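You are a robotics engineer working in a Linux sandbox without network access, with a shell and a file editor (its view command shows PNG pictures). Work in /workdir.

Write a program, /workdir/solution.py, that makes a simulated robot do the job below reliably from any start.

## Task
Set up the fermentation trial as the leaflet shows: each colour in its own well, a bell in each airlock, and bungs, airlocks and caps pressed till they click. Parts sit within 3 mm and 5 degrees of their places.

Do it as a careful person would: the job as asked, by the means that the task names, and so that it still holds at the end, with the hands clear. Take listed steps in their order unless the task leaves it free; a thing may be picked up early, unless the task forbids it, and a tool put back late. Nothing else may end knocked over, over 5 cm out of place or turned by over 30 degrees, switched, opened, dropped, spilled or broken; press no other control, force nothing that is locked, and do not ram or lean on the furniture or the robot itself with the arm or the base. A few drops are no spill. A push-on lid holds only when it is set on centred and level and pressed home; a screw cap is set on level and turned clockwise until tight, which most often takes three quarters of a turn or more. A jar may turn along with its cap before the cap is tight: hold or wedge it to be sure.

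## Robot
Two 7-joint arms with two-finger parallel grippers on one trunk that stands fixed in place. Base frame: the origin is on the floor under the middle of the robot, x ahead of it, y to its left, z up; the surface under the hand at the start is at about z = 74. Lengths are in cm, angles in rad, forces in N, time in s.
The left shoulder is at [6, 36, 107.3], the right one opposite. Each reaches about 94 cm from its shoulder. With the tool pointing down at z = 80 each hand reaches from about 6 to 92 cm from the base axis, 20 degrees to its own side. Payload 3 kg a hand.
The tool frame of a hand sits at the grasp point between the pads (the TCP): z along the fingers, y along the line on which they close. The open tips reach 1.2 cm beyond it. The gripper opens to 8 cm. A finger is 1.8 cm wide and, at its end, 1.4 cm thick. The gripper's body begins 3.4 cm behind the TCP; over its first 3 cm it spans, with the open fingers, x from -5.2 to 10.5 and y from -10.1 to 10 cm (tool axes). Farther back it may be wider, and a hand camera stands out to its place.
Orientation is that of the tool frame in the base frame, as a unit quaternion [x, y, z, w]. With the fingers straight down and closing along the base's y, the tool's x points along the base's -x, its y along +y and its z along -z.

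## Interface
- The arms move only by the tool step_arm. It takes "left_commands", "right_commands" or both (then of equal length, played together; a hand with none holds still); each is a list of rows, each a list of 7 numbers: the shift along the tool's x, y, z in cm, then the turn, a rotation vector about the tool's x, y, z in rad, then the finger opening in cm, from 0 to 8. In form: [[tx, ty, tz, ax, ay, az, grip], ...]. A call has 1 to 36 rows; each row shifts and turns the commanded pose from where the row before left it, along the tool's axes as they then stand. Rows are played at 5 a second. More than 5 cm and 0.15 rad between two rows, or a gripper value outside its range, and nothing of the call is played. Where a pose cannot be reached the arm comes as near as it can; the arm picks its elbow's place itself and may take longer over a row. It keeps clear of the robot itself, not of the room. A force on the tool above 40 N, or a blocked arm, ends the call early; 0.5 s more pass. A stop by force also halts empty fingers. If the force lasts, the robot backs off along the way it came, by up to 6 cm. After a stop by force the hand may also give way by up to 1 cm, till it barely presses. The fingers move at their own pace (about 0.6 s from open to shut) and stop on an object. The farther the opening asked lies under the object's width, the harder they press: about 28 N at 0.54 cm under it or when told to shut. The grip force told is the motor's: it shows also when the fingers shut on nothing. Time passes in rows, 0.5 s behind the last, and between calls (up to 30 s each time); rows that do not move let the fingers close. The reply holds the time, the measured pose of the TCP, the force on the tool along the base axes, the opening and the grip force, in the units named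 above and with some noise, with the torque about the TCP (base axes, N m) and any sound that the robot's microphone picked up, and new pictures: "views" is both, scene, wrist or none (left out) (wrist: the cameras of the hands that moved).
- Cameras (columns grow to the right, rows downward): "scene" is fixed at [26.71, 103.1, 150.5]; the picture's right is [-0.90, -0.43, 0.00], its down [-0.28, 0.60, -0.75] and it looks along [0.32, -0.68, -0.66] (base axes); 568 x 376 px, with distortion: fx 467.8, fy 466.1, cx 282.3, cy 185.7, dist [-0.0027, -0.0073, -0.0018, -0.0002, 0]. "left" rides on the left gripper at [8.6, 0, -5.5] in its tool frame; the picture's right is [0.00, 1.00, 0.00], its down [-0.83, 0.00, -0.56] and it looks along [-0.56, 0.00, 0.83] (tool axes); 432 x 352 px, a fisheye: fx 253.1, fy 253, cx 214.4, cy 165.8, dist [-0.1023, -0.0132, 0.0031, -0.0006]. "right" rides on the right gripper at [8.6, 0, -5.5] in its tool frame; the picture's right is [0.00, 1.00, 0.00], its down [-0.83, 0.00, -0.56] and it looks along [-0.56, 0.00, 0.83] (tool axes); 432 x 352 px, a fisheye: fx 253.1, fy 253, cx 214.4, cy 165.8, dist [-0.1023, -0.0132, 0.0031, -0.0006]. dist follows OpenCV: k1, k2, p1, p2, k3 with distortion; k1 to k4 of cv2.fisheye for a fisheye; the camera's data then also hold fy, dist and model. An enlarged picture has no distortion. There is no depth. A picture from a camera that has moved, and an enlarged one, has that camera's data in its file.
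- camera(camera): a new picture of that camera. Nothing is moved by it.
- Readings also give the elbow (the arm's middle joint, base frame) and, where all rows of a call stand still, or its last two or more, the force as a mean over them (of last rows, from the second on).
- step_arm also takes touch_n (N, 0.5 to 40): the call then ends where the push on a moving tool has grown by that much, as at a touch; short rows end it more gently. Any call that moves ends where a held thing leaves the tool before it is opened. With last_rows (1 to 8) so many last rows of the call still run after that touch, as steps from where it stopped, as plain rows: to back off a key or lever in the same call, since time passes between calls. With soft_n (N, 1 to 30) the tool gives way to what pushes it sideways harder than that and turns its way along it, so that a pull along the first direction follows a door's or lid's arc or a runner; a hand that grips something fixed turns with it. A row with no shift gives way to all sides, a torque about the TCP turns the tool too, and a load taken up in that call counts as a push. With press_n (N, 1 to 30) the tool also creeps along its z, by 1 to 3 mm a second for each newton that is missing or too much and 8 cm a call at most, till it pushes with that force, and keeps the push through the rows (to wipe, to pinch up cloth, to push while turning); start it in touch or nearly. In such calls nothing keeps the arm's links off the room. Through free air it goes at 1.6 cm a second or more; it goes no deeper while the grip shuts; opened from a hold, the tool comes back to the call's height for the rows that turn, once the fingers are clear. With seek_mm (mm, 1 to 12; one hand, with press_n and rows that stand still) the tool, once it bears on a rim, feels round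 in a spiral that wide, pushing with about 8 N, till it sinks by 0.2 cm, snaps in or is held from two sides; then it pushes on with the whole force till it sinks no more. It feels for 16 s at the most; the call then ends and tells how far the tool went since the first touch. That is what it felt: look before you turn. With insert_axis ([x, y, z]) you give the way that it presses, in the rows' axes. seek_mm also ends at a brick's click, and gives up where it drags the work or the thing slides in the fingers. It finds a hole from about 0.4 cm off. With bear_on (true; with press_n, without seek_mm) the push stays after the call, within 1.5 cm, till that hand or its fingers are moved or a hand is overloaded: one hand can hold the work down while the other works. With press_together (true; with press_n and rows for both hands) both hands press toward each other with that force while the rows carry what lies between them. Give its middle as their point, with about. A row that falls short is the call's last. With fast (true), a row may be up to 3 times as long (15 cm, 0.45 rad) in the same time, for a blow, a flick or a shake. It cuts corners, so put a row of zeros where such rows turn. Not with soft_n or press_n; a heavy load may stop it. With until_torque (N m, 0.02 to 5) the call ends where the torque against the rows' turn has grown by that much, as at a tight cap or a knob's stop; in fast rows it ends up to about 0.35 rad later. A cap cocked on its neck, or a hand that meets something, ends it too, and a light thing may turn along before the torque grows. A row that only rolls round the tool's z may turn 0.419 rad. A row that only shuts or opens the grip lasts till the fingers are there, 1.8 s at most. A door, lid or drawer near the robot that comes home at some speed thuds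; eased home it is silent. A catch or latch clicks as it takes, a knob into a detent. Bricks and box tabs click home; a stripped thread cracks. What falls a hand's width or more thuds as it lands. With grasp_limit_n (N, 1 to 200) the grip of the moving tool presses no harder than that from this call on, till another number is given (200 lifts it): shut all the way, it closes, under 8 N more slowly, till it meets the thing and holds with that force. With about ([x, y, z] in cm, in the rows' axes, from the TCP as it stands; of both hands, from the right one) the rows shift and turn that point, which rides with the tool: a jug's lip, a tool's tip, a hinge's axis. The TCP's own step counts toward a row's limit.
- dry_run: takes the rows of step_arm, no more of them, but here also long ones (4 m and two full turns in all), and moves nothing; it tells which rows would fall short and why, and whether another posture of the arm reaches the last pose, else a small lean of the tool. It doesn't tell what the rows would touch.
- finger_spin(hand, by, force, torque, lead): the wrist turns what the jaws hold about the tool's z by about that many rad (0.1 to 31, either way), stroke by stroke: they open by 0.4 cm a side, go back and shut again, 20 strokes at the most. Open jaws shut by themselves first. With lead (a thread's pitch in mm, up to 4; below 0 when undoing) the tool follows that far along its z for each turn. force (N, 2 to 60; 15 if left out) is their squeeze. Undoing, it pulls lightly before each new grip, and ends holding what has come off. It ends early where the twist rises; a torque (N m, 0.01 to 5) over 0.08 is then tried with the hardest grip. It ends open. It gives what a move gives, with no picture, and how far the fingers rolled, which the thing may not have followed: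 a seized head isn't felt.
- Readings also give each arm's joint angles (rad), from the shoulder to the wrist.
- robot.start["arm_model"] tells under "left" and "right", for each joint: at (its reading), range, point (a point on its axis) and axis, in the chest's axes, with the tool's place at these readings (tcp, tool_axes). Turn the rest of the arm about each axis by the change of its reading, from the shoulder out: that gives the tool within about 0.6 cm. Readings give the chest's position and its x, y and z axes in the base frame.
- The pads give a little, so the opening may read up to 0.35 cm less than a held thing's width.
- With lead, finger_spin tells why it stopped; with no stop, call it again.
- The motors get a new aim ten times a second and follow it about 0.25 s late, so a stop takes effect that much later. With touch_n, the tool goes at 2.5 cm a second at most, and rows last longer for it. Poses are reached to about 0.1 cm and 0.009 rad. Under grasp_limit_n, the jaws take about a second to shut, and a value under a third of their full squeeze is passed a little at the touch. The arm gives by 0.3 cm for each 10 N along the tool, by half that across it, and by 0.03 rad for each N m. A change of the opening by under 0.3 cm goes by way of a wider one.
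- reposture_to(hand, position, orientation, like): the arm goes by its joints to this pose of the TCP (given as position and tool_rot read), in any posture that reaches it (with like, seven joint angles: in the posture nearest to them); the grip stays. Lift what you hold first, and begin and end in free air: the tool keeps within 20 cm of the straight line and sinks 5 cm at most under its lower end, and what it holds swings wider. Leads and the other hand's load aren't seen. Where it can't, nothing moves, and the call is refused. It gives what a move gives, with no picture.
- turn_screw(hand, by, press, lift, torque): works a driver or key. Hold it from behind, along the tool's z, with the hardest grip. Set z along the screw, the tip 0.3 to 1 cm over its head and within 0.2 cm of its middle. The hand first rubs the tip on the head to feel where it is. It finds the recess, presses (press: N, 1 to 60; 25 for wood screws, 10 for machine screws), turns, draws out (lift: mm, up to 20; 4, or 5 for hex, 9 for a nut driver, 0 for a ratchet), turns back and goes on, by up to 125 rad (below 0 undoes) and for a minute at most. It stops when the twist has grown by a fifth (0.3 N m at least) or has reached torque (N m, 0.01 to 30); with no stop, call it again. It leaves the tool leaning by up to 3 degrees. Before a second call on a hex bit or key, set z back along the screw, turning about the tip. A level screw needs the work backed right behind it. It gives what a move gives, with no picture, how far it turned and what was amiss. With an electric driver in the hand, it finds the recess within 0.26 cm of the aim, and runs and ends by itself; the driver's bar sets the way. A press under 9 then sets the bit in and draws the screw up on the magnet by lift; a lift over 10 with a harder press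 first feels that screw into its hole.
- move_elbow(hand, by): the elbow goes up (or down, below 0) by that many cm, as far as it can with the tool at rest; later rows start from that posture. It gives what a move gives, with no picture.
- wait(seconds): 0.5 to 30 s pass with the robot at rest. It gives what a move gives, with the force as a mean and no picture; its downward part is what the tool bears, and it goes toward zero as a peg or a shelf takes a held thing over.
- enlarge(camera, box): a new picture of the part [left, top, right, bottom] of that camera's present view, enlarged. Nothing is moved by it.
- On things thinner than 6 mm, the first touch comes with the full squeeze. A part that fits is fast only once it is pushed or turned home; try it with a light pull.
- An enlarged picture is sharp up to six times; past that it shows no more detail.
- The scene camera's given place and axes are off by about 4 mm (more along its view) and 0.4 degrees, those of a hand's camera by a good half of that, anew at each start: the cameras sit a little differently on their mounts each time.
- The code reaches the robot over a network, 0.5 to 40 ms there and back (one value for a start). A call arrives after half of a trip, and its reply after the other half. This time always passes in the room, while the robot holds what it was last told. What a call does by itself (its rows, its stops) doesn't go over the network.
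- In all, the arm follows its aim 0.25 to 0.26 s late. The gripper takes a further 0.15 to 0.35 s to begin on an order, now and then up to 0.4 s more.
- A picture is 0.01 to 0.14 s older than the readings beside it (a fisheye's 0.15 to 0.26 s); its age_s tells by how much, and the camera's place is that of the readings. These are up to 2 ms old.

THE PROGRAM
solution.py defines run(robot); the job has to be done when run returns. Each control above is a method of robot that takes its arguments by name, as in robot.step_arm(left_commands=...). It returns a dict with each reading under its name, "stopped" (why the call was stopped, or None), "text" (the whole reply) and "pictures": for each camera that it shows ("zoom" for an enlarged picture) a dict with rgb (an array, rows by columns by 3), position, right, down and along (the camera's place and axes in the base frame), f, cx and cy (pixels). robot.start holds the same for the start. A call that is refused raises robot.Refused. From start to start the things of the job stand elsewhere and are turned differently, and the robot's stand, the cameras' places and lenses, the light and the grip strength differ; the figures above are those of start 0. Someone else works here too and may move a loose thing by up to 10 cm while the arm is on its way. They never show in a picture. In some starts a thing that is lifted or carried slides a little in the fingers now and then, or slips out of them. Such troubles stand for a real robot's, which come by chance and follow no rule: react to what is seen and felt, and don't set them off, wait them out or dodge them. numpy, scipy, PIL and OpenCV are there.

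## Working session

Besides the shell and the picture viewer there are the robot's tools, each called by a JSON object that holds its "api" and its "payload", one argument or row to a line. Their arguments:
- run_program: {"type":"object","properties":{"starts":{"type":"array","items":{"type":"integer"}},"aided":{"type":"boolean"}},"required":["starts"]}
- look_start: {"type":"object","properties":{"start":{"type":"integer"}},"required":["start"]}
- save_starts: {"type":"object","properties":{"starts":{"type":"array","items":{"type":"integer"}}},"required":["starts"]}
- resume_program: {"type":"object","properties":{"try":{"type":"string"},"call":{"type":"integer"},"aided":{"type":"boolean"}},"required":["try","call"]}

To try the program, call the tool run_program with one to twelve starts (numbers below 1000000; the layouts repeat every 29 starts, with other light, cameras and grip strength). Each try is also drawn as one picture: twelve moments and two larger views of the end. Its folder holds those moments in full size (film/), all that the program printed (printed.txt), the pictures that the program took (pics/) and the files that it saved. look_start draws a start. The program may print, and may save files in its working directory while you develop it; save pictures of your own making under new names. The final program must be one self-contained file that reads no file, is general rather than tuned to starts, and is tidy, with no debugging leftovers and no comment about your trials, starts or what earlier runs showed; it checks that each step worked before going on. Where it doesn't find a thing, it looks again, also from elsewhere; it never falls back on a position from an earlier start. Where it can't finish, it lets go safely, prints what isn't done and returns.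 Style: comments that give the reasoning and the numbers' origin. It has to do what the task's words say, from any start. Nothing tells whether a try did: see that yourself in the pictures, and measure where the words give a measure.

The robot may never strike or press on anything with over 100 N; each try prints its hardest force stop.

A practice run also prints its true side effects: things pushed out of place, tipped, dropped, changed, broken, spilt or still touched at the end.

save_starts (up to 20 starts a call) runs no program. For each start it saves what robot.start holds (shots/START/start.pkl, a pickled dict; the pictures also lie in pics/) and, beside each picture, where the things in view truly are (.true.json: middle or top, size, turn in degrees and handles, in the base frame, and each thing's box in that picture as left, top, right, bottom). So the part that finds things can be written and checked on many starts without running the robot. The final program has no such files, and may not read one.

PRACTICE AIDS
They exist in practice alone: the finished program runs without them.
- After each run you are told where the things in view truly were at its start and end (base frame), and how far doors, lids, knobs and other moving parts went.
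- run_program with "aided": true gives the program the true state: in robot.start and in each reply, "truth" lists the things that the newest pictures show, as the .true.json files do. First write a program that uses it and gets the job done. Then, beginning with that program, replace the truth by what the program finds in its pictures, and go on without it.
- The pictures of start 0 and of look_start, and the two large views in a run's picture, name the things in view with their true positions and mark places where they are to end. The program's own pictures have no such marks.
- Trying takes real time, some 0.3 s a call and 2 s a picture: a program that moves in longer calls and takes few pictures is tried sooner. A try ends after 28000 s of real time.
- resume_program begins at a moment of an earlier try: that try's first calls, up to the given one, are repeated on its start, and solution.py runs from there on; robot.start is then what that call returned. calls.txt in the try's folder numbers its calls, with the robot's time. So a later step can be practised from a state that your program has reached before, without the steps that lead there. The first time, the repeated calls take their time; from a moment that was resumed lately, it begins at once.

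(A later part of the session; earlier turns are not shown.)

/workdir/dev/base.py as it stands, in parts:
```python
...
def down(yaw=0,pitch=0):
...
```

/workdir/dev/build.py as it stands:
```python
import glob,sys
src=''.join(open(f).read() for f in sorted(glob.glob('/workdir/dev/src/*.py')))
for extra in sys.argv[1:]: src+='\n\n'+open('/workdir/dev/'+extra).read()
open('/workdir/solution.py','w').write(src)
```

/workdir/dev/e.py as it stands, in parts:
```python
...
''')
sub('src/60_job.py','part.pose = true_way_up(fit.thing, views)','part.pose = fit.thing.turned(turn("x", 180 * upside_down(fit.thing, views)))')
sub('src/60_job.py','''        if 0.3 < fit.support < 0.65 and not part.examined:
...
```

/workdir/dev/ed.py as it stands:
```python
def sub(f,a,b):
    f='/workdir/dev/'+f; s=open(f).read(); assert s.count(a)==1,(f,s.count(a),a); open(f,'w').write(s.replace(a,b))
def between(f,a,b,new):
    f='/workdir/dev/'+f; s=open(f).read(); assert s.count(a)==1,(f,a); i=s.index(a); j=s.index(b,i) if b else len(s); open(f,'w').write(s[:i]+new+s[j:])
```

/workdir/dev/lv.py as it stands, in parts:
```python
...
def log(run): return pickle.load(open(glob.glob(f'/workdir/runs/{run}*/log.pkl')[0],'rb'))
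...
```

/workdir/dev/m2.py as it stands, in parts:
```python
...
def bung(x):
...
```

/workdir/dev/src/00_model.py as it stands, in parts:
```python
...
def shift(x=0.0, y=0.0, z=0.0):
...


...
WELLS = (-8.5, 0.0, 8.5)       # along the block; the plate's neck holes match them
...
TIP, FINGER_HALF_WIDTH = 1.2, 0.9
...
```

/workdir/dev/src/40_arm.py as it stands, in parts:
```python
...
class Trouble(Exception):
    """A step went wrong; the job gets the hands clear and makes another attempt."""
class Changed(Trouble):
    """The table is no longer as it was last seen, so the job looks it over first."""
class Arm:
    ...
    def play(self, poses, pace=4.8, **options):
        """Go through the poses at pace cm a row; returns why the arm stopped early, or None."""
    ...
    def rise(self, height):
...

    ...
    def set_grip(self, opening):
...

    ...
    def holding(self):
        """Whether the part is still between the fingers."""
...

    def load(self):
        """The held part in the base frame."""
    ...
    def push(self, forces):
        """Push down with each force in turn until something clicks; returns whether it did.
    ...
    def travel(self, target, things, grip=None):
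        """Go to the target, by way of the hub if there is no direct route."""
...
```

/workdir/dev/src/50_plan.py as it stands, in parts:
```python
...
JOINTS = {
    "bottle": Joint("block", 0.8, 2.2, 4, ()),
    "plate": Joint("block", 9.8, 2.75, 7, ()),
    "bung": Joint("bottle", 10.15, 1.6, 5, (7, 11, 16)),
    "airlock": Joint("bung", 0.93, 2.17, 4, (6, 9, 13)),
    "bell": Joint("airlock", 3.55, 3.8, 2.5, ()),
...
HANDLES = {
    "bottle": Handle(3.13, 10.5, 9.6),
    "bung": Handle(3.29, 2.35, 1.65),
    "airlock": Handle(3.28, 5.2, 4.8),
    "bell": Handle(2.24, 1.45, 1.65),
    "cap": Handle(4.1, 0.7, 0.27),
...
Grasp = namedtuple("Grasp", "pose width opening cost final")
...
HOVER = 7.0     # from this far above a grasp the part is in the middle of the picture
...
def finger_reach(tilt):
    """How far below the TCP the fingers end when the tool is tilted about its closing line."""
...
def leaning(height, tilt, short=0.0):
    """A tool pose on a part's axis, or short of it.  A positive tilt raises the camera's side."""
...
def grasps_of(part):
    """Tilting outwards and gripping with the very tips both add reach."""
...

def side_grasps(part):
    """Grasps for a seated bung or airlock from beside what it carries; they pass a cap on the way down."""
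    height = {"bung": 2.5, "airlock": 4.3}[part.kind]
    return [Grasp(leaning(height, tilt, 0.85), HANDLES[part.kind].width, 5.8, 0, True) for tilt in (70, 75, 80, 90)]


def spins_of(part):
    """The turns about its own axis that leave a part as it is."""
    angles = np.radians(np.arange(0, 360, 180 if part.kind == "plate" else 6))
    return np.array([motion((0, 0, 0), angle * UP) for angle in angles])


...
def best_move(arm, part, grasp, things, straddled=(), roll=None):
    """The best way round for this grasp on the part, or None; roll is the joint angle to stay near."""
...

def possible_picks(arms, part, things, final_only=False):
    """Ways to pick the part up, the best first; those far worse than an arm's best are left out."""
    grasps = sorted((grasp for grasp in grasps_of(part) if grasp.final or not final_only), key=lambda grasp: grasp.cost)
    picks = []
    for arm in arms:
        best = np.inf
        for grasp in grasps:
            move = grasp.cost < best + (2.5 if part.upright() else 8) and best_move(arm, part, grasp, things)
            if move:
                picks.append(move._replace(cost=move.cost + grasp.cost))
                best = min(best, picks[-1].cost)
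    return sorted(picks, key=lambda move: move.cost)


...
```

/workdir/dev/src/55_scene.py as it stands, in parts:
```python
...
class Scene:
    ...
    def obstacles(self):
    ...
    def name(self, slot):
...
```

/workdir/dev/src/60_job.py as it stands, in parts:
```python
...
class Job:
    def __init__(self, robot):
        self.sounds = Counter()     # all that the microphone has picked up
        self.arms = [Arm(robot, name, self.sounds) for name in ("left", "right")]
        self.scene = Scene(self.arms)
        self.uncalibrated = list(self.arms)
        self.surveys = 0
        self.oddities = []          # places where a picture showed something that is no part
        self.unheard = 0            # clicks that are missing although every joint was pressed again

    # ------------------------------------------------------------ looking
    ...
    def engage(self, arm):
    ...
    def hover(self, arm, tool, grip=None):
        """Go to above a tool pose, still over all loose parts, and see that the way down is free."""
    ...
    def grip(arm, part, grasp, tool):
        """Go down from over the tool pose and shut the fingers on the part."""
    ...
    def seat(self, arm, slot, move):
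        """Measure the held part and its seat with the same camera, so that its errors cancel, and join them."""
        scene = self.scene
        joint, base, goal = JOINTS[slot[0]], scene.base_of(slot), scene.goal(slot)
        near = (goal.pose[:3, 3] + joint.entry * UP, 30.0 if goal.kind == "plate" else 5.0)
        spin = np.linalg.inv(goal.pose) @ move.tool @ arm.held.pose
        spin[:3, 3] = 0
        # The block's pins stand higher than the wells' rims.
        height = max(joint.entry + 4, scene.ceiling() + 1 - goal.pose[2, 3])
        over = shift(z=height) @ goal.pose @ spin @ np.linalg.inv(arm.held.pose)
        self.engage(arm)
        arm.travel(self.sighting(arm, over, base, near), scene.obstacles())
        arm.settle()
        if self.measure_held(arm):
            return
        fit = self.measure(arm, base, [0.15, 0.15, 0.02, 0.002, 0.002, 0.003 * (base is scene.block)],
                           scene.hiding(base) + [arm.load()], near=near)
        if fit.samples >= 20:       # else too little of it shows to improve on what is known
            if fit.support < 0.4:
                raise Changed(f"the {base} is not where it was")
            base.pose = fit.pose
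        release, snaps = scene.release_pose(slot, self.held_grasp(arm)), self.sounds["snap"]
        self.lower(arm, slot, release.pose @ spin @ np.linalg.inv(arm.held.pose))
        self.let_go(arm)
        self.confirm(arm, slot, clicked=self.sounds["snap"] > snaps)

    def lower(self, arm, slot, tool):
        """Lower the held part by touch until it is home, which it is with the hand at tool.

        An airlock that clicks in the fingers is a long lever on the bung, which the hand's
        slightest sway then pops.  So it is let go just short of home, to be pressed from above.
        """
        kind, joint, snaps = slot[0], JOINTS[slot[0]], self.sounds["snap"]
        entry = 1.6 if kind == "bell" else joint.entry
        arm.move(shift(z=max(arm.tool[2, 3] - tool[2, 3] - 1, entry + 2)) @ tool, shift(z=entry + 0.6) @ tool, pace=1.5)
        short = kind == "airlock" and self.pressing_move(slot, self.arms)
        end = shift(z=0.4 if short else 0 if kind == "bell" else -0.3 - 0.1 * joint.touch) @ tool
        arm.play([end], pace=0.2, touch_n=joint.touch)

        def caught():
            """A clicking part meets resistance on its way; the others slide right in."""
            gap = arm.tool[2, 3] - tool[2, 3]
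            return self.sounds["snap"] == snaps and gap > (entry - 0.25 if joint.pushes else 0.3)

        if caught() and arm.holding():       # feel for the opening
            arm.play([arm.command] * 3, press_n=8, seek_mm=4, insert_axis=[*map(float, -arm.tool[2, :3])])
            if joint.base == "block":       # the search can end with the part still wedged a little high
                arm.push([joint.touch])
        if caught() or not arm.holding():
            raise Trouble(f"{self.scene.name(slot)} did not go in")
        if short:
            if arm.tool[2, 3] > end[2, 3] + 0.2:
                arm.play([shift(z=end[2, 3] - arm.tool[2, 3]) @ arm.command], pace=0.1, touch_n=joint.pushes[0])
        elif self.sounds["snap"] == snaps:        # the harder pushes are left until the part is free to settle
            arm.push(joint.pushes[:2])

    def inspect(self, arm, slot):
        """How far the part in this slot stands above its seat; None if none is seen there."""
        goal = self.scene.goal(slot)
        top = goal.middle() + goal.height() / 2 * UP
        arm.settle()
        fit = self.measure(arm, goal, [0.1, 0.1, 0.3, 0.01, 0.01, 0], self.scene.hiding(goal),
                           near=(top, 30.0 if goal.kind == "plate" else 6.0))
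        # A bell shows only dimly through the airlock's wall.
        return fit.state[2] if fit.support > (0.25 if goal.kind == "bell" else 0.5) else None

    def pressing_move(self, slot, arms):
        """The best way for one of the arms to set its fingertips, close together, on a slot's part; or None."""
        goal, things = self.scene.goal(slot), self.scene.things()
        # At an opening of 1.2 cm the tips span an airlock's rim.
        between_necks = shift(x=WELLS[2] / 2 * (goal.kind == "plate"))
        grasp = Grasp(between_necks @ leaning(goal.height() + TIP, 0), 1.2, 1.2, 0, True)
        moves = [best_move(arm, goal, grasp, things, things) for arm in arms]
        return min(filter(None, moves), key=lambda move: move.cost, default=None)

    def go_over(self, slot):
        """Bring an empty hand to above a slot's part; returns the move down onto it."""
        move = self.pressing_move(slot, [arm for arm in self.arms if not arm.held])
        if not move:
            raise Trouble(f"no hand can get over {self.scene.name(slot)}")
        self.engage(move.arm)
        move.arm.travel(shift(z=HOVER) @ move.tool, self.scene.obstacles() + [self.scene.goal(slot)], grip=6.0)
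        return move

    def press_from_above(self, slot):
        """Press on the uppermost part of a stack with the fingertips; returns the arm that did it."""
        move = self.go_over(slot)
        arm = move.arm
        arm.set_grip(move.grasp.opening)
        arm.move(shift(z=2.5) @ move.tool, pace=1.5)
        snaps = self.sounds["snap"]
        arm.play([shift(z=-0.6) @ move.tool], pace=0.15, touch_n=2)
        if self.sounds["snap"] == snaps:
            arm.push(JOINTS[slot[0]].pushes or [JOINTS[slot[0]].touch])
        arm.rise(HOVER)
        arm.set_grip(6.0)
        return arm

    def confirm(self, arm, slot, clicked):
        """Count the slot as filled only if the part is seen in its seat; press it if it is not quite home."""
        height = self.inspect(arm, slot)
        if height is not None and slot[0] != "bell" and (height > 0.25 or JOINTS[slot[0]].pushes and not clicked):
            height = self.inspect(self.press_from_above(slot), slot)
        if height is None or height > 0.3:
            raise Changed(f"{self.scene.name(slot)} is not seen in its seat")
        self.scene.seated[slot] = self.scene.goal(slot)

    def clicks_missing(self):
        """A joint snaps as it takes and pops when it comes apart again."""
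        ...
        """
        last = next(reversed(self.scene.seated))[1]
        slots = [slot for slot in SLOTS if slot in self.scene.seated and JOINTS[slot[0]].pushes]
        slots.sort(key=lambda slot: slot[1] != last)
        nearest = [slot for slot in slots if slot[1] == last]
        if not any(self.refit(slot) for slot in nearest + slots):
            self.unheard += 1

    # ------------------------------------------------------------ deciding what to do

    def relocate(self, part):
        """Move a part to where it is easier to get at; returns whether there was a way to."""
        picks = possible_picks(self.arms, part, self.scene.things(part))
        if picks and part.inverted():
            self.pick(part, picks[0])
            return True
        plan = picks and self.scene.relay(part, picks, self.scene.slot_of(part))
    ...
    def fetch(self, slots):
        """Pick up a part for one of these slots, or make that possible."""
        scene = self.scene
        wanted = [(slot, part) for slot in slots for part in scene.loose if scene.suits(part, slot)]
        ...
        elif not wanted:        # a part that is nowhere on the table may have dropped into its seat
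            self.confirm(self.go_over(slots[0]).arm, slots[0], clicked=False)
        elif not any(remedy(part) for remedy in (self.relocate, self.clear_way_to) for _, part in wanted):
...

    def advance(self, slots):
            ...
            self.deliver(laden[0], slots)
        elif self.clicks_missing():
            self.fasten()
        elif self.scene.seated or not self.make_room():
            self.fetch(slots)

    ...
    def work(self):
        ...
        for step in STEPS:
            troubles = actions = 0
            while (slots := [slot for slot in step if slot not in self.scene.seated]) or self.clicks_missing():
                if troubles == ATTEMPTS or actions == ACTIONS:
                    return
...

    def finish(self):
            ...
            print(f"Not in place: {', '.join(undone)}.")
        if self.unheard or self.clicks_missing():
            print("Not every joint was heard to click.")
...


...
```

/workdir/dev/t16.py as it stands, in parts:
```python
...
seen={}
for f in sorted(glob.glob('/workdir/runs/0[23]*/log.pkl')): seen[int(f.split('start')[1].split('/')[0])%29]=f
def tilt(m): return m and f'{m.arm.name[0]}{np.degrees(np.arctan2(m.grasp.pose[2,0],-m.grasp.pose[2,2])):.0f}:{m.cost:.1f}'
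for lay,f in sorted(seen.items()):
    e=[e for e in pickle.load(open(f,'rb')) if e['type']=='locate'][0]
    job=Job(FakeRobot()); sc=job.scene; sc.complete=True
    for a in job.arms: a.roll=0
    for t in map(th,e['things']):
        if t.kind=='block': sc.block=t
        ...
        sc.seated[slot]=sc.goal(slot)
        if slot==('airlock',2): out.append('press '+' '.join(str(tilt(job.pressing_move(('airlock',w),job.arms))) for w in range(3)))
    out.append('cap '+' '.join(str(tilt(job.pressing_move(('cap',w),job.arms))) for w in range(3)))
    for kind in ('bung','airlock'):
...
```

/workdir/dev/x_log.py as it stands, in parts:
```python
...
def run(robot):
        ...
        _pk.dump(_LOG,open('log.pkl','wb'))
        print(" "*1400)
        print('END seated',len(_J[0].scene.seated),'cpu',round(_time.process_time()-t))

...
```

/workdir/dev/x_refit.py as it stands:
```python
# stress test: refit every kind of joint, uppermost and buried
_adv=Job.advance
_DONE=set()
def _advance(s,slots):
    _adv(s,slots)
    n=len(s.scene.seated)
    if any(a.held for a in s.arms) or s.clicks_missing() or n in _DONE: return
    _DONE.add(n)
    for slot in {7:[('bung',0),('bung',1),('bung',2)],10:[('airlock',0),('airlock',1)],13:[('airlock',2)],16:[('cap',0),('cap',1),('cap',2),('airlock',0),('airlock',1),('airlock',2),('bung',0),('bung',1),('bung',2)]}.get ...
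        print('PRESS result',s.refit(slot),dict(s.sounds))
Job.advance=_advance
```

```bash
cd /workdir/dev; python - <<'EOF'
import sys; sys.path.insert(0,'/workdir/dev')
from ed import *
between('src/50_plan.py','def side_grasps(part):','def spins_of(part):','''def side_grasps(part):
    """Grasps for a seated bung or airlock from beside what it carries; they pass a cap on the way down."""
    # The pads stay clear of what the part sits in: the neck is nearly as wide as the bung.
    lowest = {"bung": 1.8, "airlock": 3.3}[part.kind]
    return [Grasp(leaning(lowest + finger_reach(tilt), tilt, 0.85), HANDLES[part.kind].width, 5.8, 0.3 * (tilt < 0), True)
            for tilt in (-90, -80, -70, 70, 75, 80, 90)]


''')
sub('t16.py',"glob.glob('/workdir/runs/0[23]*/log.pkl')","glob.glob('/workdir/runs/02[4-9]*/log.pkl')+glob.glob('/workdir/runs/035*/log.pkl')")
sub('t16.py',"    e=[e for e in pickle.load(open(f,'rb')) if e['type']=='locate'][0]\n","    e=[e for e in pickle.load(open(f,'rb')) if e['type']=='locate']\n    if not e: continue\n    e=e[0]\n")
EOF
python t16.py | sed 's/-0:/:/g'
```

```text
0 [65. 20.] 90 press l:0.0 l:0.0 l:0.0 | cap l:0.0 l:0.0 l:0.0 | bung l70:1.8(7) r80:2.3(5) r80:2.7(8) | airlock l75:0.8(11) r70:2.4(5) l75:0.8(10)
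1 [52.  7.] 17 press l:0.0 l:0.0 l:0.0 | cap l:0.0 l:0.0 l:0.0 | bung l80:1.0(12) r80:1.0(12) r80:1.1(12) | airlock l90:0.5(14) r90:1.2(13) l80:0.7(14)
2 [60.  6.] 82 press l:0.0 r:0.0 l:0.0 | cap l:0.0 r:0.0 l:0.0 | bung r75:1.4(7) r80:2.5(4) r75:1.4(8) | airlock r80:0.7(12) r75:2.8(4) l75:0.8(11)
3 [49. 13.] 0 press r:0.0 r:0.0 l:0.0 | cap r:0.0 r:0.0 l:0.0 | bung l80:1.0(9) l80:0.7(8) l80:1.0(12) | airlock l90:0.4(12) l90:0.6(9) l90:0.5(14)
4 [53. -4.] 173 press l:0.0 l:0.0 r:0.0 | cap l:0.0 l:0.0 r:0.0 | bung r75:1.3(12) r75:1.1(12) r80:1.0(12) | airlock r80:0.7(14) r75:1.2(14) r90:0.5(14)
5 [68. 21.] 87 press l:0.0 l:0.0 l:0.0 | cap l:0.0 l:0.0 l:0.0 | bung l70:2.2(8) r70:1.9(5) r80:6.0(2) | airlock l75:0.8(11) r75:1.9(5) l75:0.9(5)
6 [67.  6.] 85 press l:0.0 l:0.0 l:0.0 | cap l:0.0 l:0.0 l:0.0 | bung l70:1.5(6) r80:3.8(3) r75:1.6(5) | airlock r75:0.8(9) r90:4.1(4) l75:0.9(10)
7 [55. 11.] 165 press l:0.0 l:0.0 l:0.0 | cap l:0.0 l:0.0 l:0.0 | bung l80:1.0(11) l80:0.8(7) l80:1.0(8) | airlock l90:0.5(14) l90:0.6(8) l90:0.5(12)
8 [57. -0.] 44 press r:0.0 l:0.0 l:0.0 | cap r:0.0 l:0.0 l:0.0 | bung r80:1.0(6) r80:0.8(6) r80:1.2(9) | airlock r90:0.5(11) r90:0.6(7) r90:0.7(14)
9 [71.  3.] 101 press r:0.0 l:0.0 l:0.0 | cap r:0.0 l:0.0 l:0.0 | bung l70:1.5(5) l80:3.9(1) r70:1.8(6) | airlock l80:0.8(10) l70:5.1(1) l75:0.8(10)
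10 [66. 14.] 88 press l:0.0 l:0.0 l:0.0 | cap l:0.0 l:0.0 l:0.0 | bung l70:1.6(7) r70:2.3(3) r75:1.8(6) | airlock l75:0.8(9) r70:2.3(4) l75:0.8(10)
11 [67. 18.] 90 press l:0.0 l:0.0 l:0.0 | cap l:0.0 l:0.0 l:0.0 | bung l70:1.8(7) r70:2.1(5) r75:2.7(6) | airlock l75:0.8(9) r70:2.2(5) l75:0.8(10)
12 [61. 13.] 90 press r:0.0 l:0.0 l:0.0 | cap r:0.0 l:0.0 l:0.0 | bung l70:1.8(6) r80:3.1(3) l70:1.5(8) | airlock l75:0.8(11) r90:3.0(4) l75:0.8(14)
13 [50.  2.] 172 press l:0.0 r:0.0 l:0.0 | cap l:0.0 r:0.0 l:0.0 | bung l75:1.2(12) l80:0.8(11) l80:1.0(12) | airlock l90:0.6(14) l90:0.6(10) l90:0.5(14)
14 [66. 11.] 82 press l:0.0 l:0.0 l:0.0 | cap l:0.0 l:0.0 l:0.0 | bung l70:1.7(7) r70:2.3(4) r80:1.5(6) | airlock l75:0.8(11) r75:2.1(5) l75:0.9(10)
15 [56.  9.] 179 press l:0.0 r:0.0 l:0.0 | cap l:0.0 r:0.0 l:0.0 | bung l80:1.0(11) l80:0.8(11) l75:1.2(12) | airlock l90:0.5(14) l90:0.6(14) l80:0.7(14)
16 [71. 11.] 86 press l:0.0 l:0.0 l:0.0 | cap l:0.0 l:0.0 l:0.0 | bung l70:1.5(6) r70:3.0(3) r75:1.8(6) | airlock l75:0.8(9) r70:2.8(5) l70:1.0(10)
17 [78.  6.] 90 press None l:1.2 l:0.0 | cap None l:1.3 l:0.1 | bung l75:1.6(7) r80:3.5(4) r75:2.3(6) | airlock r70:1.0(9) r70:4.0(4) l70:1.0(10)
18 [64.  9.] 90 press l:0.0 l:0.0 l:0.0 | cap l:0.0 l:0.0 l:0.0 | bung l70:1.5(5) r80:3.9(2) r75:1.4(8) | airlock r75:0.8(9) r90:4.2(2) l75:0.8(11)
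19 [73.  7.] 94 press r:0.1 l:0.0 l:0.0 | cap r:0.1 l:0.0 l:0.0 | bung l70:1.6(4) r-70:5.7(5) r70:2.0(5) | airlock l75:0.9(10) r-70:5.4(7) l75:0.9(9)
```

```bash
cd /workdir/dev; python - <<'EOF'
import sys; sys.path.insert(0,'/workdir/dev')
from ed import *
between('src/50_plan.py','def side_grasps(part):','def spins_of(part):','''def side_grasps(part):
    """Grasps for a seated bung or airlock from beside what it carries; they pass a cap on the way down."""
    # The pads stay clear of what the part sits in: a bottle's neck is nearly as wide as its bung.
    lowest, width = {"bung": 1.8, "airlock": 3.3}[part.kind], HANDLES[part.kind].width
    return [Grasp(leaning(lowest + finger_reach(tilt), tilt, 0.85), width, 5.8, 0.3 * (tilt < 0), True)
            for tilt in (-90, -80, -70, -65, 65, 70, 75, 80, 85, 90)]


def fingertip_presses(part):
    """Ways to set the fingertips, or with a tilt their lower edges, on the middle of a seated part."""
    between_necks, presses = shift(x=WELLS[2] / 2 * (part.kind == "plate")), []
    for tilt in (0, -10, 10, -20, 20):
        short = TIP * abs(np.sin(np.radians(tilt))) - FINGER_HALF_WIDTH * np.cos(np.radians(tilt))
        pose = between_necks @ leaning(part.height() + finger_reach(tilt), tilt, short)
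        presses.append(Grasp(pose, 1.2, 1.2, abs(tilt) / 5, True))      # at this opening they span an airlock's rim
    return presses


''')
sub('src/50_plan.py','''def possible_picks(''','''def cheapest_move(arms, part, grasps, things, straddled):
    """The best of all the arms' moves with these grasps, or None."""
    moves = [best_move(arm, part, grasp, things, straddled) for arm in arms for grasp in grasps]
    return min(filter(None, moves), key=lambda move: move.cost + move.grasp.cost, default=None)


def possible_picks(''')
f='src/60_job.py'
between(f,'    def pressing_move(self, slot, arms):','    def press_from_above(self, slot):','''    def go_over(self, slot):
        """Bring an empty hand to above a slot's part; returns the move that sets the fingertips on it."""
        goal, things = self.scene.goal(slot), self.scene.things()
        move = cheapest_move([arm for arm in self.arms if not arm.held], goal, fingertip_presses(goal), things, things)
        if not move:
            raise Trouble(f"no hand can get over {self.scene.name(slot)}")
        self.engage(move.arm)
        move.arm.travel(shift(z=HOVER) @ move.tool, self.scene.obstacles() + [goal], grip=6.0)
        return move

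''')
between(f,'    def lower(self, arm, slot, tool):','    def inspect(self, arm, slot):','''    def lower(self, arm, slot, tool):
        """Lower the held part by touch until it is home, which it is with the hand at tool.

        An airlock that clicks in the fingers is a long lever on the bung, which the hand's
        slightest sway then pops.  So it is left just short of home, to be pressed from above.
        """
        kind, joint, snaps = slot[0], JOINTS[slot[0]], self.sounds["snap"]
        entry = 1.6 if kind == "bell" else joint.entry
        arm.move(shift(z=max(arm.tool[2, 3] - tool[2, 3] - 1, entry + 2)) @ tool, shift(z=entry + 0.6) @ tool, pace=1.5)
        end = {"airlock": 0.4, "bell": 0.0}.get(kind, -0.3 - 0.1 * joint.touch)
        arm.play([shift(z=end) @ tool], pace=0.2, touch_n=joint.touch)

        def gap():
            return arm.tool[2, 3] - tool[2, 3]

        def caught():
            """A clicking part meets resistance on its way; the others slide right in."""
            return self.sounds["snap"] == snaps and gap() > (entry - 0.25 if joint.pushes else 0.3)

        if caught() and arm.holding():       # feel for the opening
            arm.play([arm.command] * 3, press_n=8, seek_mm=4, insert_axis=[*map(float, -arm.tool[2, :3])])
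            if joint.base == "block":       # the search can end with the part still wedged a little high
                arm.push([joint.touch])
        if caught() or not arm.holding():
            raise Trouble(f"{self.scene.name(slot)} did not go in")
        if kind == "airlock":
            if gap() > end + 0.2:
                arm.play([shift(z=end - gap()) @ arm.command], pace=0.1, touch_n=joint.pushes[0])
        elif self.sounds["snap"] == snaps:        # the harder pushes are left until the part is free to settle
            arm.push(joint.pushes[:2])

''')
sub(f,'''        self.confirm(arm, slot, clicked=self.sounds["snap"] > snaps)
''','''        self.confirm(arm, slot, snaps)
''')
sub(f,"self.confirm(self.go_over(slots[0]).arm, slots[0], clicked=False)",'self.confirm(self.go_over(slots[0]).arm, slots[0], self.sounds["snap"])')
between(f,'    def confirm(self, arm, slot, clicked):','    # ------------------------------------------------------------ deciding what to do','''    def confirm(self, arm, slot, snaps):
        """Count the slot as filled only if the part is seen in its seat; snaps were heard before it went in."""
        def silent():
            return JOINTS[slot[0]].pushes and self.sounds["snap"] == snaps

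        height = self.inspect(arm, slot)
        if height is not None and slot[0] != "bell" and (height > 0.25 or silent()):
            height = self.inspect(self.press_from_above(slot), slot)
        if height is None or height > 0.3:
            raise Changed(f"{self.scene.name(slot)} is not seen in its seat")
        self.scene.seated[slot] = self.scene.goal(slot)
        if silent():
            self.refit(slot)

    def loose_joints(self):
        """A joint snaps as it takes and pops when it comes apart again."""
        joints = sum(bool(JOINTS[kind].pushes) for kind, _ in self.scene.seated)
        return joints - self.sounds["snap"] + self.sounds["pop"]

    def refit(self, slot):
        """Grip a seated part, lift it a little and push it home; returns whether it clicked.

        A joint takes only when its own part is pressed, and after a pop only from some way out.
        If it is fast, the lift merely raises the bottle a little in its well.
        """
        part = self.scene.seated[slot]
        stack = [other for (kind, well), other in self.scene.seated.items() if well == slot[1] and kind != "plate"]
        buried = any(JOINTS[other.kind].base == part.kind for other in stack if other.kind != "bell")
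        grasps = side_grasps(part) if buried else [grasp for grasp in grasps_of(part) if grasp.cost < 1]
        move = cheapest_move(self.arms, part, grasps, self.scene.things(), stack)
        if not move:
            return False
        arm, snaps = move.arm, self.sounds["snap"]
        self.hover(arm, shift(z=3) @ move.tool, move.grasp.opening)
        self.grip(arm, part, move.grasp, move.tool)
        try:
            if self.sounds["snap"] == snaps:        # often the grip alone makes it click
                arm.play([shift(z=0.5) @ arm.command], pace=0.1)
                arm.push(JOINTS[slot[0]].pushes[:2])        # a harder push may pop the bung
        finally:
            arm.set_grip(move.grasp.opening)
        arm.rise(HOVER + 3)
        return self.sounds["snap"] > snaps

    def fasten(self):
        """Refit the joints in turn until one clicks; returns whether one did.

        The bungs bear most leverage, so they are tried first and once more at the end, and
        of each kind the one in the well that was last worked on comes first.
        """
        last = next(reversed(self.scene.seated))[1]
        wells = sorted(range(len(WELLS)), key=lambda well: well != last)
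        slots = [(kind, well) for kind in ("bung", "airlock", "cap", "bung") for well in wells]
        return any(self.refit(slot) for slot in slots if slot in self.scene.seated)

''')
sub(f,'''        elif self.clicks_missing():
            self.fasten()
''','''        elif self.loose_joints() > self.put_off:
            if not self.fasten():
                self.put_off = self.loose_joints()
''')
sub(f,'''        self.unheard = 0            # clicks that are missing although every joint was pressed again
''','''        self.put_off = 0            # loose joints that would not click, and are left for the next step
''')
sub(f,'''            troubles = actions = 0
            while (slots := [slot for slot in step if slot not in self.scene.seated]) or self.clicks_missing():
''','''            troubles = actions = self.put_off = 0
            while True:
                slots = [slot for slot in step if slot not in self.scene.seated]
                if not slots and self.loose_joints() <= self.put_off:
                    break
''')
sub(f,"        if self.unheard or self.clicks_missing():","        if self.loose_joints() > 0:")
sub('t16.py',"job.pressing_move(('airlock',w),job.arms)","cheapest_move(job.arms,sc.seated['airlock',w],fingertip_presses(sc.seated['airlock',w]),sc.things(),sc.things())")
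sub('t16.py',"job.pressing_move(('cap',w),job.arms)","cheapest_move(job.arms,sc.seated['cap',w],fingertip_presses(sc.seated['cap',w]),sc.things(),sc.things())")
sub('x_refit.py',"s.clicks_missing()","s.loose_joints()>0")
EOF
python t16.py | sed 's/-0:/:/g' | grep -E "^(5|6|9|17|18|19) "; python build.py; python lint.py; grep -n "def work" -A24 src/60_job.py
```

```text
5 [68. 21.] 87 press l:0.0 l:0.0 l:0.0 | cap l:0.0 l:0.0 l:0.0 | bung l70:2.2(9) r70:1.9(6) r80:6.0(2) | airlock l75:0.8(17) r65:1.8(8) l75:0.9(8)
6 [67.  6.] 85 press l:0.0 l:0.0 l:0.0 | cap l:0.0 l:0.0 l:0.0 | bung l70:1.5(6) r80:3.8(3) r75:1.6(6) | airlock r75:0.8(14) r65:3.0(7) l75:0.9(15)
9 [71.  3.] 101 press r:0.0 l:0.0 l:0.0 | cap r:0.0 l:0.0 l:0.0 | bung l70:1.5(6) l80:3.9(1) r70:1.8(6) | airlock l80:0.8(15) l65:3.9(3) l75:0.8(15)
17 [78.  6.] 90 press r-10:0.2 l:1.2 l:0.0 | cap r-10:0.2 l:1.3 l:0.1 | bung l75:1.6(7) r80:3.5(4) r75:2.3(7) | airlock r70:1.0(14) r65:3.0(9) l70:1.0(15)
18 [64.  9.] 90 press l:0.0 l:0.0 l:0.0 | cap l:0.0 l:0.0 l:0.0 | bung l70:1.5(5) r80:3.9(2) r75:1.4(9) | airlock r75:0.8(14) r65:3.4(5) l75:0.8(17)
19 [73.  7.] 94 press r:0.1 l:0.0 l:0.0 | cap r:0.1 l:0.0 l:0.0 | bung l70:1.6(4) r-70:5.7(5) r70:2.0(6) | airlock l75:0.9(15) r65:5.1(11) l75:0.9(14)
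unused def run
returns lower
returns confirm
attrs never read set()
2070 lines
505:    def work(self):
506-        outdated = True
507-        for step in STEPS:
508-            troubles = actions = self.put_off = 0
509-            while True:
510-                slots = [slot for slot in step if slot not in self.scene.seated]
511-                if not slots and self.loose_joints() <= self.put_off:
512-                    break
513-                if troubles == ATTEMPTS or actions == ACTIONS:
514-                    return
515-                actions += 1
516-                try:
517-                    if outdated:
518-                        self.survey()
519-                        outdated = False
520-                    self.advance(slots)
521-                except Trouble as trouble:
522-                    troubles += 1
523-                    outdated |= self.recover(trouble) or troubles % 2 == 0
524-
525-    def finish(self):
526-        """Put down what is held, take the hands away and tell what is left undone."""
527-        for arm in self.arms:
528-            with contextlib.suppress(Trouble):
529-                while arm.held:
```

```bash
cd /workdir/dev; python - <<'EOF'
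import sys; sys.path.insert(0,'/workdir/dev')
from ed import *
f='src/60_job.py'
sub(f,'''        if kind == "airlock":
            if gap() > end + 0.2:
                arm.play([shift(z=end - gap()) @ arm.command], pace=0.1, touch_n=joint.pushes[0])
        elif self.sounds["snap"] == snaps:        # the harder pushes are left until the part is free to settle
            arm.push(joint.pushes[:2])
''','''        if kind == "airlock" and gap() > end + 0.2:     # its stem has rubbed in the bung
            arm.play([shift(z=end - gap()) @ arm.command], pace=0.1, touch_n=joint.pushes[0])
        if self.sounds["snap"] == snaps and (kind != "airlock" or gap() > end + 0.3):
            arm.push(joint.pushes[:2])      # the harder pushes are left until the part is free to settle
''')
sub(f,'''        elif self.loose_joints() > self.put_off:
            if not self.fasten():
                self.put_off = self.loose_joints()
''','''        elif self.needs_fastening():
            self.fasten()
''')
sub(f,'''        self.put_off = 0            # loose joints that would not click, and are left for the next step
''','''        self.given_up_at = None     # the number of snaps when a loose joint last refused to click
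''')
sub(f,'''            troubles = actions = self.put_off = 0
            while True:
                slots = [slot for slot in step if slot not in self.scene.seated]
                if not slots and self.loose_joints() <= self.put_off:
                    break
''','''            troubles = actions = 0
            while (slots := [slot for slot in step if slot not in self.scene.seated]) or self.needs_fastening():
''')
sub(f,'''    def refit(self, slot):''','''    def needs_fastening(self):
        """A joint that refused to click is tried again after each part that does."""
        return self.loose_joints() > 0 and self.sounds["snap"] != self.given_up_at

    def refit(self, slot):''')
sub(f,'''        """Refit the joints in turn until one clicks; returns whether one did.
''','''        """Refit the joints in turn until one clicks.
''')
sub(f,'''        return any(self.refit(slot) for slot in slots if slot in self.scene.seated)
''','''        if not any(self.refit(slot) for slot in slots if slot in self.scene.seated):
            self.given_up_at = self.sounds["snap"]
''')
sub('x_log.py','''        print(" "*1400)
''','''        print(" "*1500)
''')
EOF
python build.py x_log.py
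```

```text
(no output)
```

{"api": "run_program", "payload": {
  "starts": [174,176,179,180,183,184,185,188,190,191,192,193],
  "aided": true
}}

```text
start 174: the program ran to its end; ended at 953 s after 523 calls; force stops 0; side effects: none; picture: runs/042_start174/film.png
truly, at the start (base frame, cm): bottle block middle [65.5, 20.0, 79.9], turned -90.0 degrees; neck plate middle [78.8, 17.5, 76.0], turned -85.0 degrees; red label bottle middle [67.5, 74.1, 79.9], turned 67.0 degrees; airlock bell middle [57.1, -22.3, 75.4], turned 53.0 degrees; green label bottle middle [58.1, 48.4, 79.9], turned 6.0 degrees; airlock bell middle [39.0, -6.1, 75.4], turned -107.0 degrees; blue label bottle middle [78.4, 63.4, 79.9], turned 150.0 degrees; airlock bell middle [44.1, -5.9, 75.4], turned 52.0 degrees; red bung middle [55.2, 27.2, 75.5], turned -74.0 degrees; red airlock middle [51.0, 17.3, 77.7], turned -98.0 degrees; red dust cap middle [42.8, 10.2, 74.7], turned -25.0 degrees; green bung middle [66.5, 39.5, 75.5], turned 10.0 degrees; green airlock middle [66.2, -0.1, 77.7], turned 27.0 degrees; green dust cap middle [68.8, -29.5, 74.7], turned -119.0 degrees; blue bung middle [70.7, 45.7, 75.5], turned 27.0 degrees; blue airlock middle [71.7, -2.7, 77.7], turned 0.0 degrees
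truly, at the end (base frame, cm): bottle block middle [65.5, 20.0, 79.9], turned -90.0 degrees; neck plate middle [65.5, 19.9, 84.2], turned -90.0 degrees; red label bottle middle [65.4, 28.5, 80.7], turned 19.0 degrees; airlock bell middle [65.4, 28.4, 91.0], turned 89.0 degrees; green label bottle middle [65.4, 19.9, 80.7], turned -24.0 degrees; airlock bell middle [65.5, 11.6, 91.0], turned -72.0 degrees; blue label bottle middle [65.6, 11.5, 80.7], turned 173.0 degrees; airlock bell middle [65.4, 19.9, 91.0], turned 94.0 degrees; red bung middle [65.4, 28.5, 86.6], turned -45.0 degrees; red airlock middle [65.4, 28.5, 89.6], turned -110.0 degrees; red dust cap middle [65.4, 28.5, 93.2], turned 10.0 degrees; green bung middle [65.4, 19.9, 86.6], turned -24.0 degrees; green airlock middle [65.5, 19.9, 89.6], turned -9.0 degrees; green dust cap middle [65.5, 19.9, 93.2], turned 61.0 degrees; blue bung middle [65.6, 11.5, 86.6], turned -33.0 degrees; blue airlock middle [65.6, 11.5, 89.6], turned 3.0 degrees
 [ 0.01  0.12 -0.03] F [0.0, -0.1, 0.4] open 5.85 heard None stop None
    grip 3.99
  [117] t939 measure_held red cap sup 0.96/50 d [-0.04  0.07 -0.03] r [-0.002  0.009 -0.   ] at [66.3  25.58 97.92]
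  [118] t939 measure_held red cap sup 0.96/51 d [-0.04  0.07 -0.04] r [-0.003  0.01  -0.   ] at [66.3  25.59 97.92]
  [119] t939 seat red airlock sup 0.91/151 d [ 0.2 -0.1  0. ] r [-0.001 -0.     0.   ] at [65.54 28.46 89.57]
    t943 left {'touch_n': 6} left [ 0.03 -0.08 -1.09] F [-0.1, 0.0, 1.5] open 3.99 heard None stop stopped in row 10 (left hand): the force on the tool changed by as much as was asked; the commanded pose now l
    t946 left {'touch_n': 11} left [-0.05  0.16 -2.18] F [-0.2, 0.4, 0.8] open 3.99 heard snap stop stopped in row 10 (left hand): the force on the tool changed by as much as was asked; the commanded pose now l
  [120] t950 inspect red cap sup 1.00/63 d [-0.03 -0.08  0.06] r [0.008 0.002 0.   ] at [65.5  28.39 93.25]
The trial is set up.
                                                                                                                                                                                                                                                                                                                                                                                                                                                                                                                                                                                                                                                                                                                                                                                                                                                                                                                                                                                                                                                                                                                                                                                                                                                                                                                                                                                                                                                                                                                                                            
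END seated 16 cpu 150

start 176: the program ran to its end; ended at 889 s after 474 calls; force stops 0; side effects: none; picture: runs/042_start176/film.png
truly, at the start (base frame, cm): bottle block middle [59.9, 6.5, 79.9], turned 82.0 degrees; neck plate middle [89.2, 6.0, 76.0], turned -90.0 degrees; red label bottle middle [61.0, 46.4, 79.9], turned 65.0 degrees; airlock bell middle [79.5, -12.6, 75.4], turned 98.0 degrees; green label bottle middle [78.5, 43.5, 79.9], turned 120.0 degrees; airlock bell middle [59.9, -17.8, 75.4], turned 81.0 degrees; blue label bottle middle [88.1, 29.1, 79.9], turned -171.0 degrees; airlock bell middle [50.5, -23.4, 75.4], turned 30.0 degrees; red bung middle [48.1, 22.1, 75.5], turned 22.0 degrees; red airlock middle [77.7, 7.6, 77.7], turned -45.0 degrees; red dust cap middle [65.7, -24.9, 74.7], turned 108.0 degrees; green bung middle [75.6, 20.6, 75.5], turned -62.0 degrees; green airlock middle [52.4, -15.6, 77.7], turned 159.0 degrees; green dust cap middle [78.1, -3.4, 74.7], turned 141.0 degrees; blue bung middle [61.0, 27.6, 75.5], turned 67.0 degrees; blue airlock middle [72.1, -13.4, 77.7], turned 179.0 degrees
truly, at the end (base frame, cm): bottle block middle [59.9, 6.5, 79.9], turned 82.0 degrees; neck plate middle [59.9, 6.6, 84.2], turned 82.0 degrees; red label bottle middle [58.7, -1.9, 80.7], turned -57.0 degrees; airlock bell middle [61.1, 14.8, 91.0], turned 120.0 degrees; green label bottle middle [60.0, 6.5, 80.7], turned 79.0 degrees; airlock bell middle [58.5, -1.8, 91.0], turned 100.0 degrees; blue label bottle middle [61.0, 14.9, 80.7], turned -101.0 degrees; airlock bell middle [60.1, 6.6, 91.0], turned 58.0 degrees; red bung middle [58.7, -1.9, 86.6], turned 8.0 degrees; red airlock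 middle [58.7, -1.9, 89.6], turned -59.0 degrees; red dust cap middle [58.7, -1.9, 93.2], turned 130.0 degrees; green bung middle [60.0, 6.5, 86.6], turned -70.0 degrees; green airlock middle [60.0, 6.5, 89.6], turned 177.0 degrees; green dust cap middle [60.0, 6.5, 93.2], turned 162.0 degrees; blue bung middle [61.0, 14.9, 86.6], turned 53.0 degrees; blue airlock middle [61.0, 14.9, 89.6], turned -159.0 degrees
01 -0.11] F [-0.5, 0.1, -0.3] open 5.75 heard None stop None
    grip 3.98
  [111] t872 measure_held blue cap sup 1.00/54 d [-0.03  0.04 -0.01] r [-0.    -0.012 -0.   ] at [62.   12.15 98.1 ]
  [112] t872 measure_held blue cap sup 1.00/54 d [-0.02  0.04  0.01] r [-0.    -0.031 -0.   ] at [62.   12.15 98.08]
  [113] t872 seat blue airlock sup 0.87/137 d [0.08 0.02 0.01] r [-0.    -0.001  0.   ] at [61.07 14.98 89.56]
    t876 right {'touch_n': 6} left [-0.1  -0.01 -1.08] F [-0.1, -0.1, 1.4] open 3.98 heard None stop stopped in row 10 (right hand): the force on the tool changed by as much as was asked; the commanded pose now 
    t878 right {'touch_n': 11} left [ 0.02  0.09 -2.17] F [-0.6, 0.5, 0.3] open 3.98 heard snap stop stopped in row 10 (right hand): the force on the tool changed by as much as was asked; the commanded pose now 
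  [114] t882 inspect blue cap sup 0.94/63 d [ 0.01 -0.02  0.14] r [-0.011 -0.001  0.   ] at [61.08 14.96 93.32]
The trial is set up.
                                                                                                                                                                                                                                                                                                                                                                                                                                                                                                                                                                                                                                                                                                                                                                                                                                                                                                                                                                                                                                                                                                                                                                                                                                                                                                                                                                                                                                                                                                                                                            
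END seated 16 cpu 141

start 179: the program ran to its end; ended at 847 s after 465 calls; force stops 0; side effects: none; picture: runs/042_start179/film.png
truly, at the start (base frame, cm): bottle block middle [67.8, 21.2, 79.9], turned -93.0 degrees; neck plate middle [78.2, 19.2, 76.0], turned -87.0 degrees; red label bottle middle [64.1, 64.2, 79.9], turned 96.0 degrees; airlock bell middle [86.0, -6.8, 75.4], turned -148.0 degrees; green label bottle middle [76.9, 60.2, 79.9], turned -18.0 degrees; airlock bell middle [64.0, -18.3, 75.4], turned 172.0 degrees; blue label bottle middle [60.4, 48.5, 79.9], turned 73.0 degrees; airlock bell middle [80.5, -29.4, 75.4], turned -178.0 degrees; red bung middle [64.4, 56.6, 75.5], turned 14.0 degrees; red airlock middle [61.7, -10.2, 77.7], turned 148.0 degrees; red dust cap middle [55.1, -16.4, 74.7], turned -100.0 degrees; green bung middle [70.0, 47.2, 75.5], turned 1.0 degrees; green airlock middle [45.7, -20.9, 77.7], turned 129.0 degrees; green dust cap middle [58.8, -3.3, 74.7], turned 7.0 degrees; blue bung middle [50.1, 28.3, 75.5], turned 34.0 degrees; blue airlock middle [60.9, -28.4, 77.7], turned 152.0 degrees
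truly, at the end (base frame, cm): bottle block middle [67.8, 21.2, 79.9], turned -93.0 degrees; neck plate middle [67.8, 21.2, 84.2], turned -93.0 degrees; red label bottle middle [68.2, 29.7, 80.7], turned 60.0 degrees; airlock bell middle [68.0, 29.7, 91.0], turned -107.0 degrees; green label bottle middle [67.8, 21.2, 80.7], turned -56.0 degrees; airlock bell middle [67.8, 21.1, 91.0], turned -148.0 degrees; blue label bottle middle [67.5, 12.7, 80.7], turned 76.0 degrees; airlock bell middle [67.7, 12.6, 91.0], turned -73.0 degrees; red bung middle [68.2, 29.7, 86.6], turned -11.0 degrees; red airlock middle [68.2, 29.7, 89.6], turned 152.0 degrees; red dust cap middle [68.2, 29.7, 93.2], turned -53.0 degrees; green bung middle [67.8, 21.2, 86.6], turned -20.0 degrees; green airlock middle [67.8, 21.2, 89.6], turned -180.0 degrees; green dust cap middle [67.8, 21.2, 93.2], turned 40.0 degrees; blue bung middle [67.5, 12.7, 86.6], turned 30.0 degrees; blue airlock middle [67.5, 12.7, 89.6], turned -26.0 degrees
 cap sup 0.98/49 d [-0.05  0.13 -0.03] r [-0.002 -0.002  0.   ] at [68.13 29.56 98.07]
  [113] t831 seat red airlock sup 0.87/143 d [-0.14  0.24 -0.03] r [ 0.001 -0.002 -0.   ] at [68.12 29.89 89.52]
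    t835 left {'touch_n': 6} left [-0.08 -0.14 -1.74] F [-0.1, -0.2, 1.2] open 3.99 heard None stop stopped in row 6 (left hand): the force on the tool changed by as much as was asked; the commanded pose now li
    t837 left {'press_n': 8, 'seek_mm': 4} left [0.01 0.06 0.64] F [-0.5, -0.1, 1.6] open 3.99 heard None stop stopped in row 3 (left hand): it sank and bears again, or is held from two sides; the commanded pose is now th
    t839 left {'touch_n': 11} left [-0.01  0.04 -2.17] F [-0.8, -0.6, 0.4] open 3.99 heard snap stop stopped in row 7 (left hand): the force on the tool changed by as much as was asked; the commanded pose now li
  [114] t843 inspect red cap sup 1.00/63 d [-0.01 -0.06  0.09] r [-0.006  0.002 -0.   ] at [68.12 29.84 93.23]
The trial is set up.
                                                                                                                                                                                                                                                                                                                                                                                                                                                                                                                                                                                                                                                                                                                                                                                                                                                                                                                                                                                                                                                                                                                                                                                                                                                                                                                                                                                                                                                                                                                                                            
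END seated 16 cpu 124

start 180: the program ran to its end; ended at 985 s after 502 calls; force stops 0; side effects: none; picture: runs/042_start180/film.png
truly, at the start (base frame, cm): bottle block middle [67.2, 5.9, 79.9], turned -94.0 degrees; neck plate middle [78.5, 6.4, 76.0], turned -89.0 degrees; red label bottle middle [70.6, 34.8, 79.9], turned -155.0 degrees; airlock bell middle [71.6, -38.2, 75.4], turned -114.0 degrees; green label bottle middle [56.4, 51.4, 79.9], turned 144.0 degrees; airlock bell middle [47.3, 9.4, 75.4], turned 152.0 degrees; blue label bottle middle [51.0, 41.3, 79.9], turned -18.0 degrees; airlock bell middle [67.6, -17.5, 75.4], turned -170.0 degrees; red bung middle [59.0, 26.1, 75.5], turned 84.0 degrees; red airlock middle [87.1, -28.2, 77.7], turned -147.0 degrees; red dust cap middle [58.6, -16.2, 74.7], turned -36.0 degrees; green bung middle [71.5, 41.8, 75.5], turned -93.0 degrees; green airlock middle [55.5, -5.7, 77.7], turned -179.0 degrees; green dust cap middle [48.0, -19.2, 74.7], turned 117.0 degrees; blue bung middle [53.3, 5.5, 75.5], turned -80.0 degrees; blue airlock middle [94.4, -30.7, 77.7], turned 145.0 degrees
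truly, at the end (base frame, cm): bottle block middle [67.2, 5.9, 79.9], turned -94.0 degrees; neck plate middle [67.2, 6.0, 84.2], turned 86.0 degrees; red label bottle middle [67.8, 14.4, 80.7], turned 171.0 degrees; airlock bell middle [67.3, 6.0, 91.0], turned -77.0 degrees; green label bottle middle [67.2, 5.9, 80.7], turned 97.0 degrees; airlock bell middle [66.5, -2.7, 91.0], turned 123.0 degrees; blue label bottle middle [66.4, -2.5, 80.7], turned -82.0 degrees; airlock bell middle [67.7, 14.3, 91.0], turned 172.0 degrees; red bung middle [67.8, 14.4, 86.6], turned 62.0 degrees; red airlock middle [67.8, 14.4, 89.6], turned -121.0 degrees; red dust cap middle [67.8, 14.4, 93.2], turned -4.0 degrees; green bung middle [67.2, 5.9, 86.6], turned -121.0 degrees; green airlock middle [67.2, 5.9, 89.6], turned -161.0 degrees; green dust cap middle [67.2, 5.9, 93.2], turned 136.0 degrees; blue bung middle [66.4, -2.5, 86.6], turned -83.0 degrees; blue airlock middle [66.4, -2.5, 89.6], turned -153.0 degrees
-0.03  0.03] F [0.7, -0.2, 0.1] open 5.73 heard None stop None
    grip 3.98
  [117] t970 measure_held red cap sup 1.00/41 d [-0.01 -0.01 -0.03] r [-0.004 -0.003  0.   ] at [67.85 14.38 97.96]
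  [118] t970 measure_held red cap sup 1.00/41 d [-0.01 -0.01 -0.03] r [-0.004 -0.003  0.   ] at [67.85 14.38 97.96]
  [119] t970 seat red airlock sup 0.88/155 d [-0.04  0.1  -0.02] r [-0.002  0.    -0.   ] at [67.79 14.55 89.5 ]
    t974 left {'touch_n': 6} left [-0.04 -0.04 -1.11] F [-1.1, -0.2, 0.7] open 3.98 heard None stop stopped in row 10 (left hand): the force on the tool changed by as much as was asked; the commanded pose now l
    t976 left {'touch_n': 11} left [ 0.05 -0.05 -2.19] F [-0.8, -1.0, 0.9] open 3.98 heard snap stop stopped in row 9 (left hand): the force on the tool changed by as much as was asked; the commanded pose now li
  [120] t981 inspect red cap sup 1.00/63 d [-0.02 -0.1   0.07] r [ 0.007  0.001 -0.   ] at [67.78 14.45 93.2 ]
The trial is set up.
                                                                                                                                                                                                                                                                                                                                                                                                                                                                                                                                                                                                                                                                                                                                                                                                                                                                                                                                                                                                                                                                                                                                                                                                                                                                                                                                                                                                                                                                                                                                                            
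END seated 16 cpu 181

start 183: the program ran to its end; ended at 1024 s after 530 calls; force stops 0; side effects: none; picture: runs/042_start183/film.png
truly, at the start (base frame, cm): bottle block middle [70.6, 3.5, 79.9], turned -80.0 degrees; neck plate middle [83.1, 5.7, 76.0], turned -90.0 degrees; red label bottle middle [82.7, 36.9, 79.9], turned 99.0 degrees; airlock bell middle [60.2, -1.2, 75.4], turned -96.0 degrees; green label bottle middle [77.4, 46.4, 79.9], turned 93.0 degrees; airlock bell middle [87.4, -30.1, 75.4], turned 81.0 degrees; blue label bottle middle [54.2, 40.5, 79.9], turned -46.0 degrees; airlock bell middle [88.6, -22.9, 75.4], turned 70.0 degrees; red bung middle [62.7, 29.6, 75.5], turned -132.0 degrees; red airlock middle [84.8, -35.1, 75.6], turned 92.0 degrees; red dust cap middle [52.8, -30.5, 74.7], turned 135.0 degrees; green bung middle [53.7, 20.0, 75.5], turned 127.0 degrees; green airlock middle [69.9, -30.1, 77.7], turned -135.0 degrees; green dust cap middle [70.0, -22.2, 74.7], turned 1.0 degrees; blue bung middle [69.2, 35.7, 75.5], turned 177.0 degrees; blue airlock middle [83.5, -16.2, 77.7], turned -132.0 degrees
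truly, at the end (base frame, cm): bottle block middle [70.6, 3.5, 79.9], turned -80.0 degrees; neck plate middle [70.6, 3.6, 84.2], turned -80.0 degrees; red label bottle middle [69.2, 11.8, 80.7], turned 55.0 degrees; airlock bell middle [72.3, -4.8, 91.0], turned -113.0 degrees; green label bottle middle [70.6, 3.5, 80.7], turned 49.0 degrees; airlock bell middle [70.4, 3.5, 91.0], turned 115.0 degrees; blue label bottle middle [72.2, -4.8, 80.7], turned -84.0 degrees; airlock bell middle [69.2, 11.9, 91.0], turned 93.0 degrees; red bung middle [69.2, 11.8, 86.6], turned -152.0 degrees; red airlock middle [69.2, 11.8, 89.6], turned 13.0 degrees; red dust cap middle [69.2, 11.8, 93.2], turned -137.0 degrees; green bung middle [70.6, 3.5, 86.6], turned 124.0 degrees; green airlock middle [70.6, 3.5, 89.6], turned -113.0 degrees; green dust cap middle [70.6, 3.5, 93.2], turned -61.0 degrees; blue bung middle [72.2, -4.8, 86.6], turned -27.0 degrees; blue airlock middle [72.2, -4.8, 89.6], turned 178.0 degrees
ck sup 0.91/149 d [-0.03  0.02 -0.03] r [ 0.001  0.001 -0.   ] at [69.03 11.96 89.59]
    t1011 right {'touch_n': 6} left [ 0.    0.04 -1.02] F [-0.8, -0.4, 0.4] open 4.0 heard None stop stopped in row 11 (right hand): the force on the tool changed by as much as was asked; the commanded pose now 
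    t1013 right {'touch_n': 11} left [-0.03  0.03 -2.17] F [-1.0, -0.4, 0.9] open 4.0 heard snap stop stopped in row 9 (right hand): the force on the tool changed by as much as was asked; the commanded pose now l
  [125] t1018 inspect red cap sup 1.00/63 d [ 0.12 -0.1   0.02] r [ 0.    -0.004 -0.   ] at [69.14 11.86 93.23]
    SHORT right aim [ 40. -54. 112.] pred Posture(strain=array([0.00000608]), roll=array([-0.48413636]), wrist=array([[ 31.4999322 , -49.66599776, 132.8587625 ]]), elbow=array([[ -2.74317476, -31.26120942, 138.40910412]]), inward=array([[0.47426767, 0.88037869, 0.00187942]])) [] [-0.188, -0.586, -0.26, 2.487, -0.15, 1.225, -0.346]
The trial is set up.
                                                                                                                                                                                                                                                                                                                                                                                                                                                                                                                                                                                                                                                                                                                                                                                                                                                                                                                                                                                                                                                                                                                                                                                                                                                                                                                                                                                                                                                                                                                                                            
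END seated 16 cpu 187

start 184: the program ran to its end; ended at 971 s after 511 calls; force stops 0; side effects: none; picture: runs/042_start184/film.png
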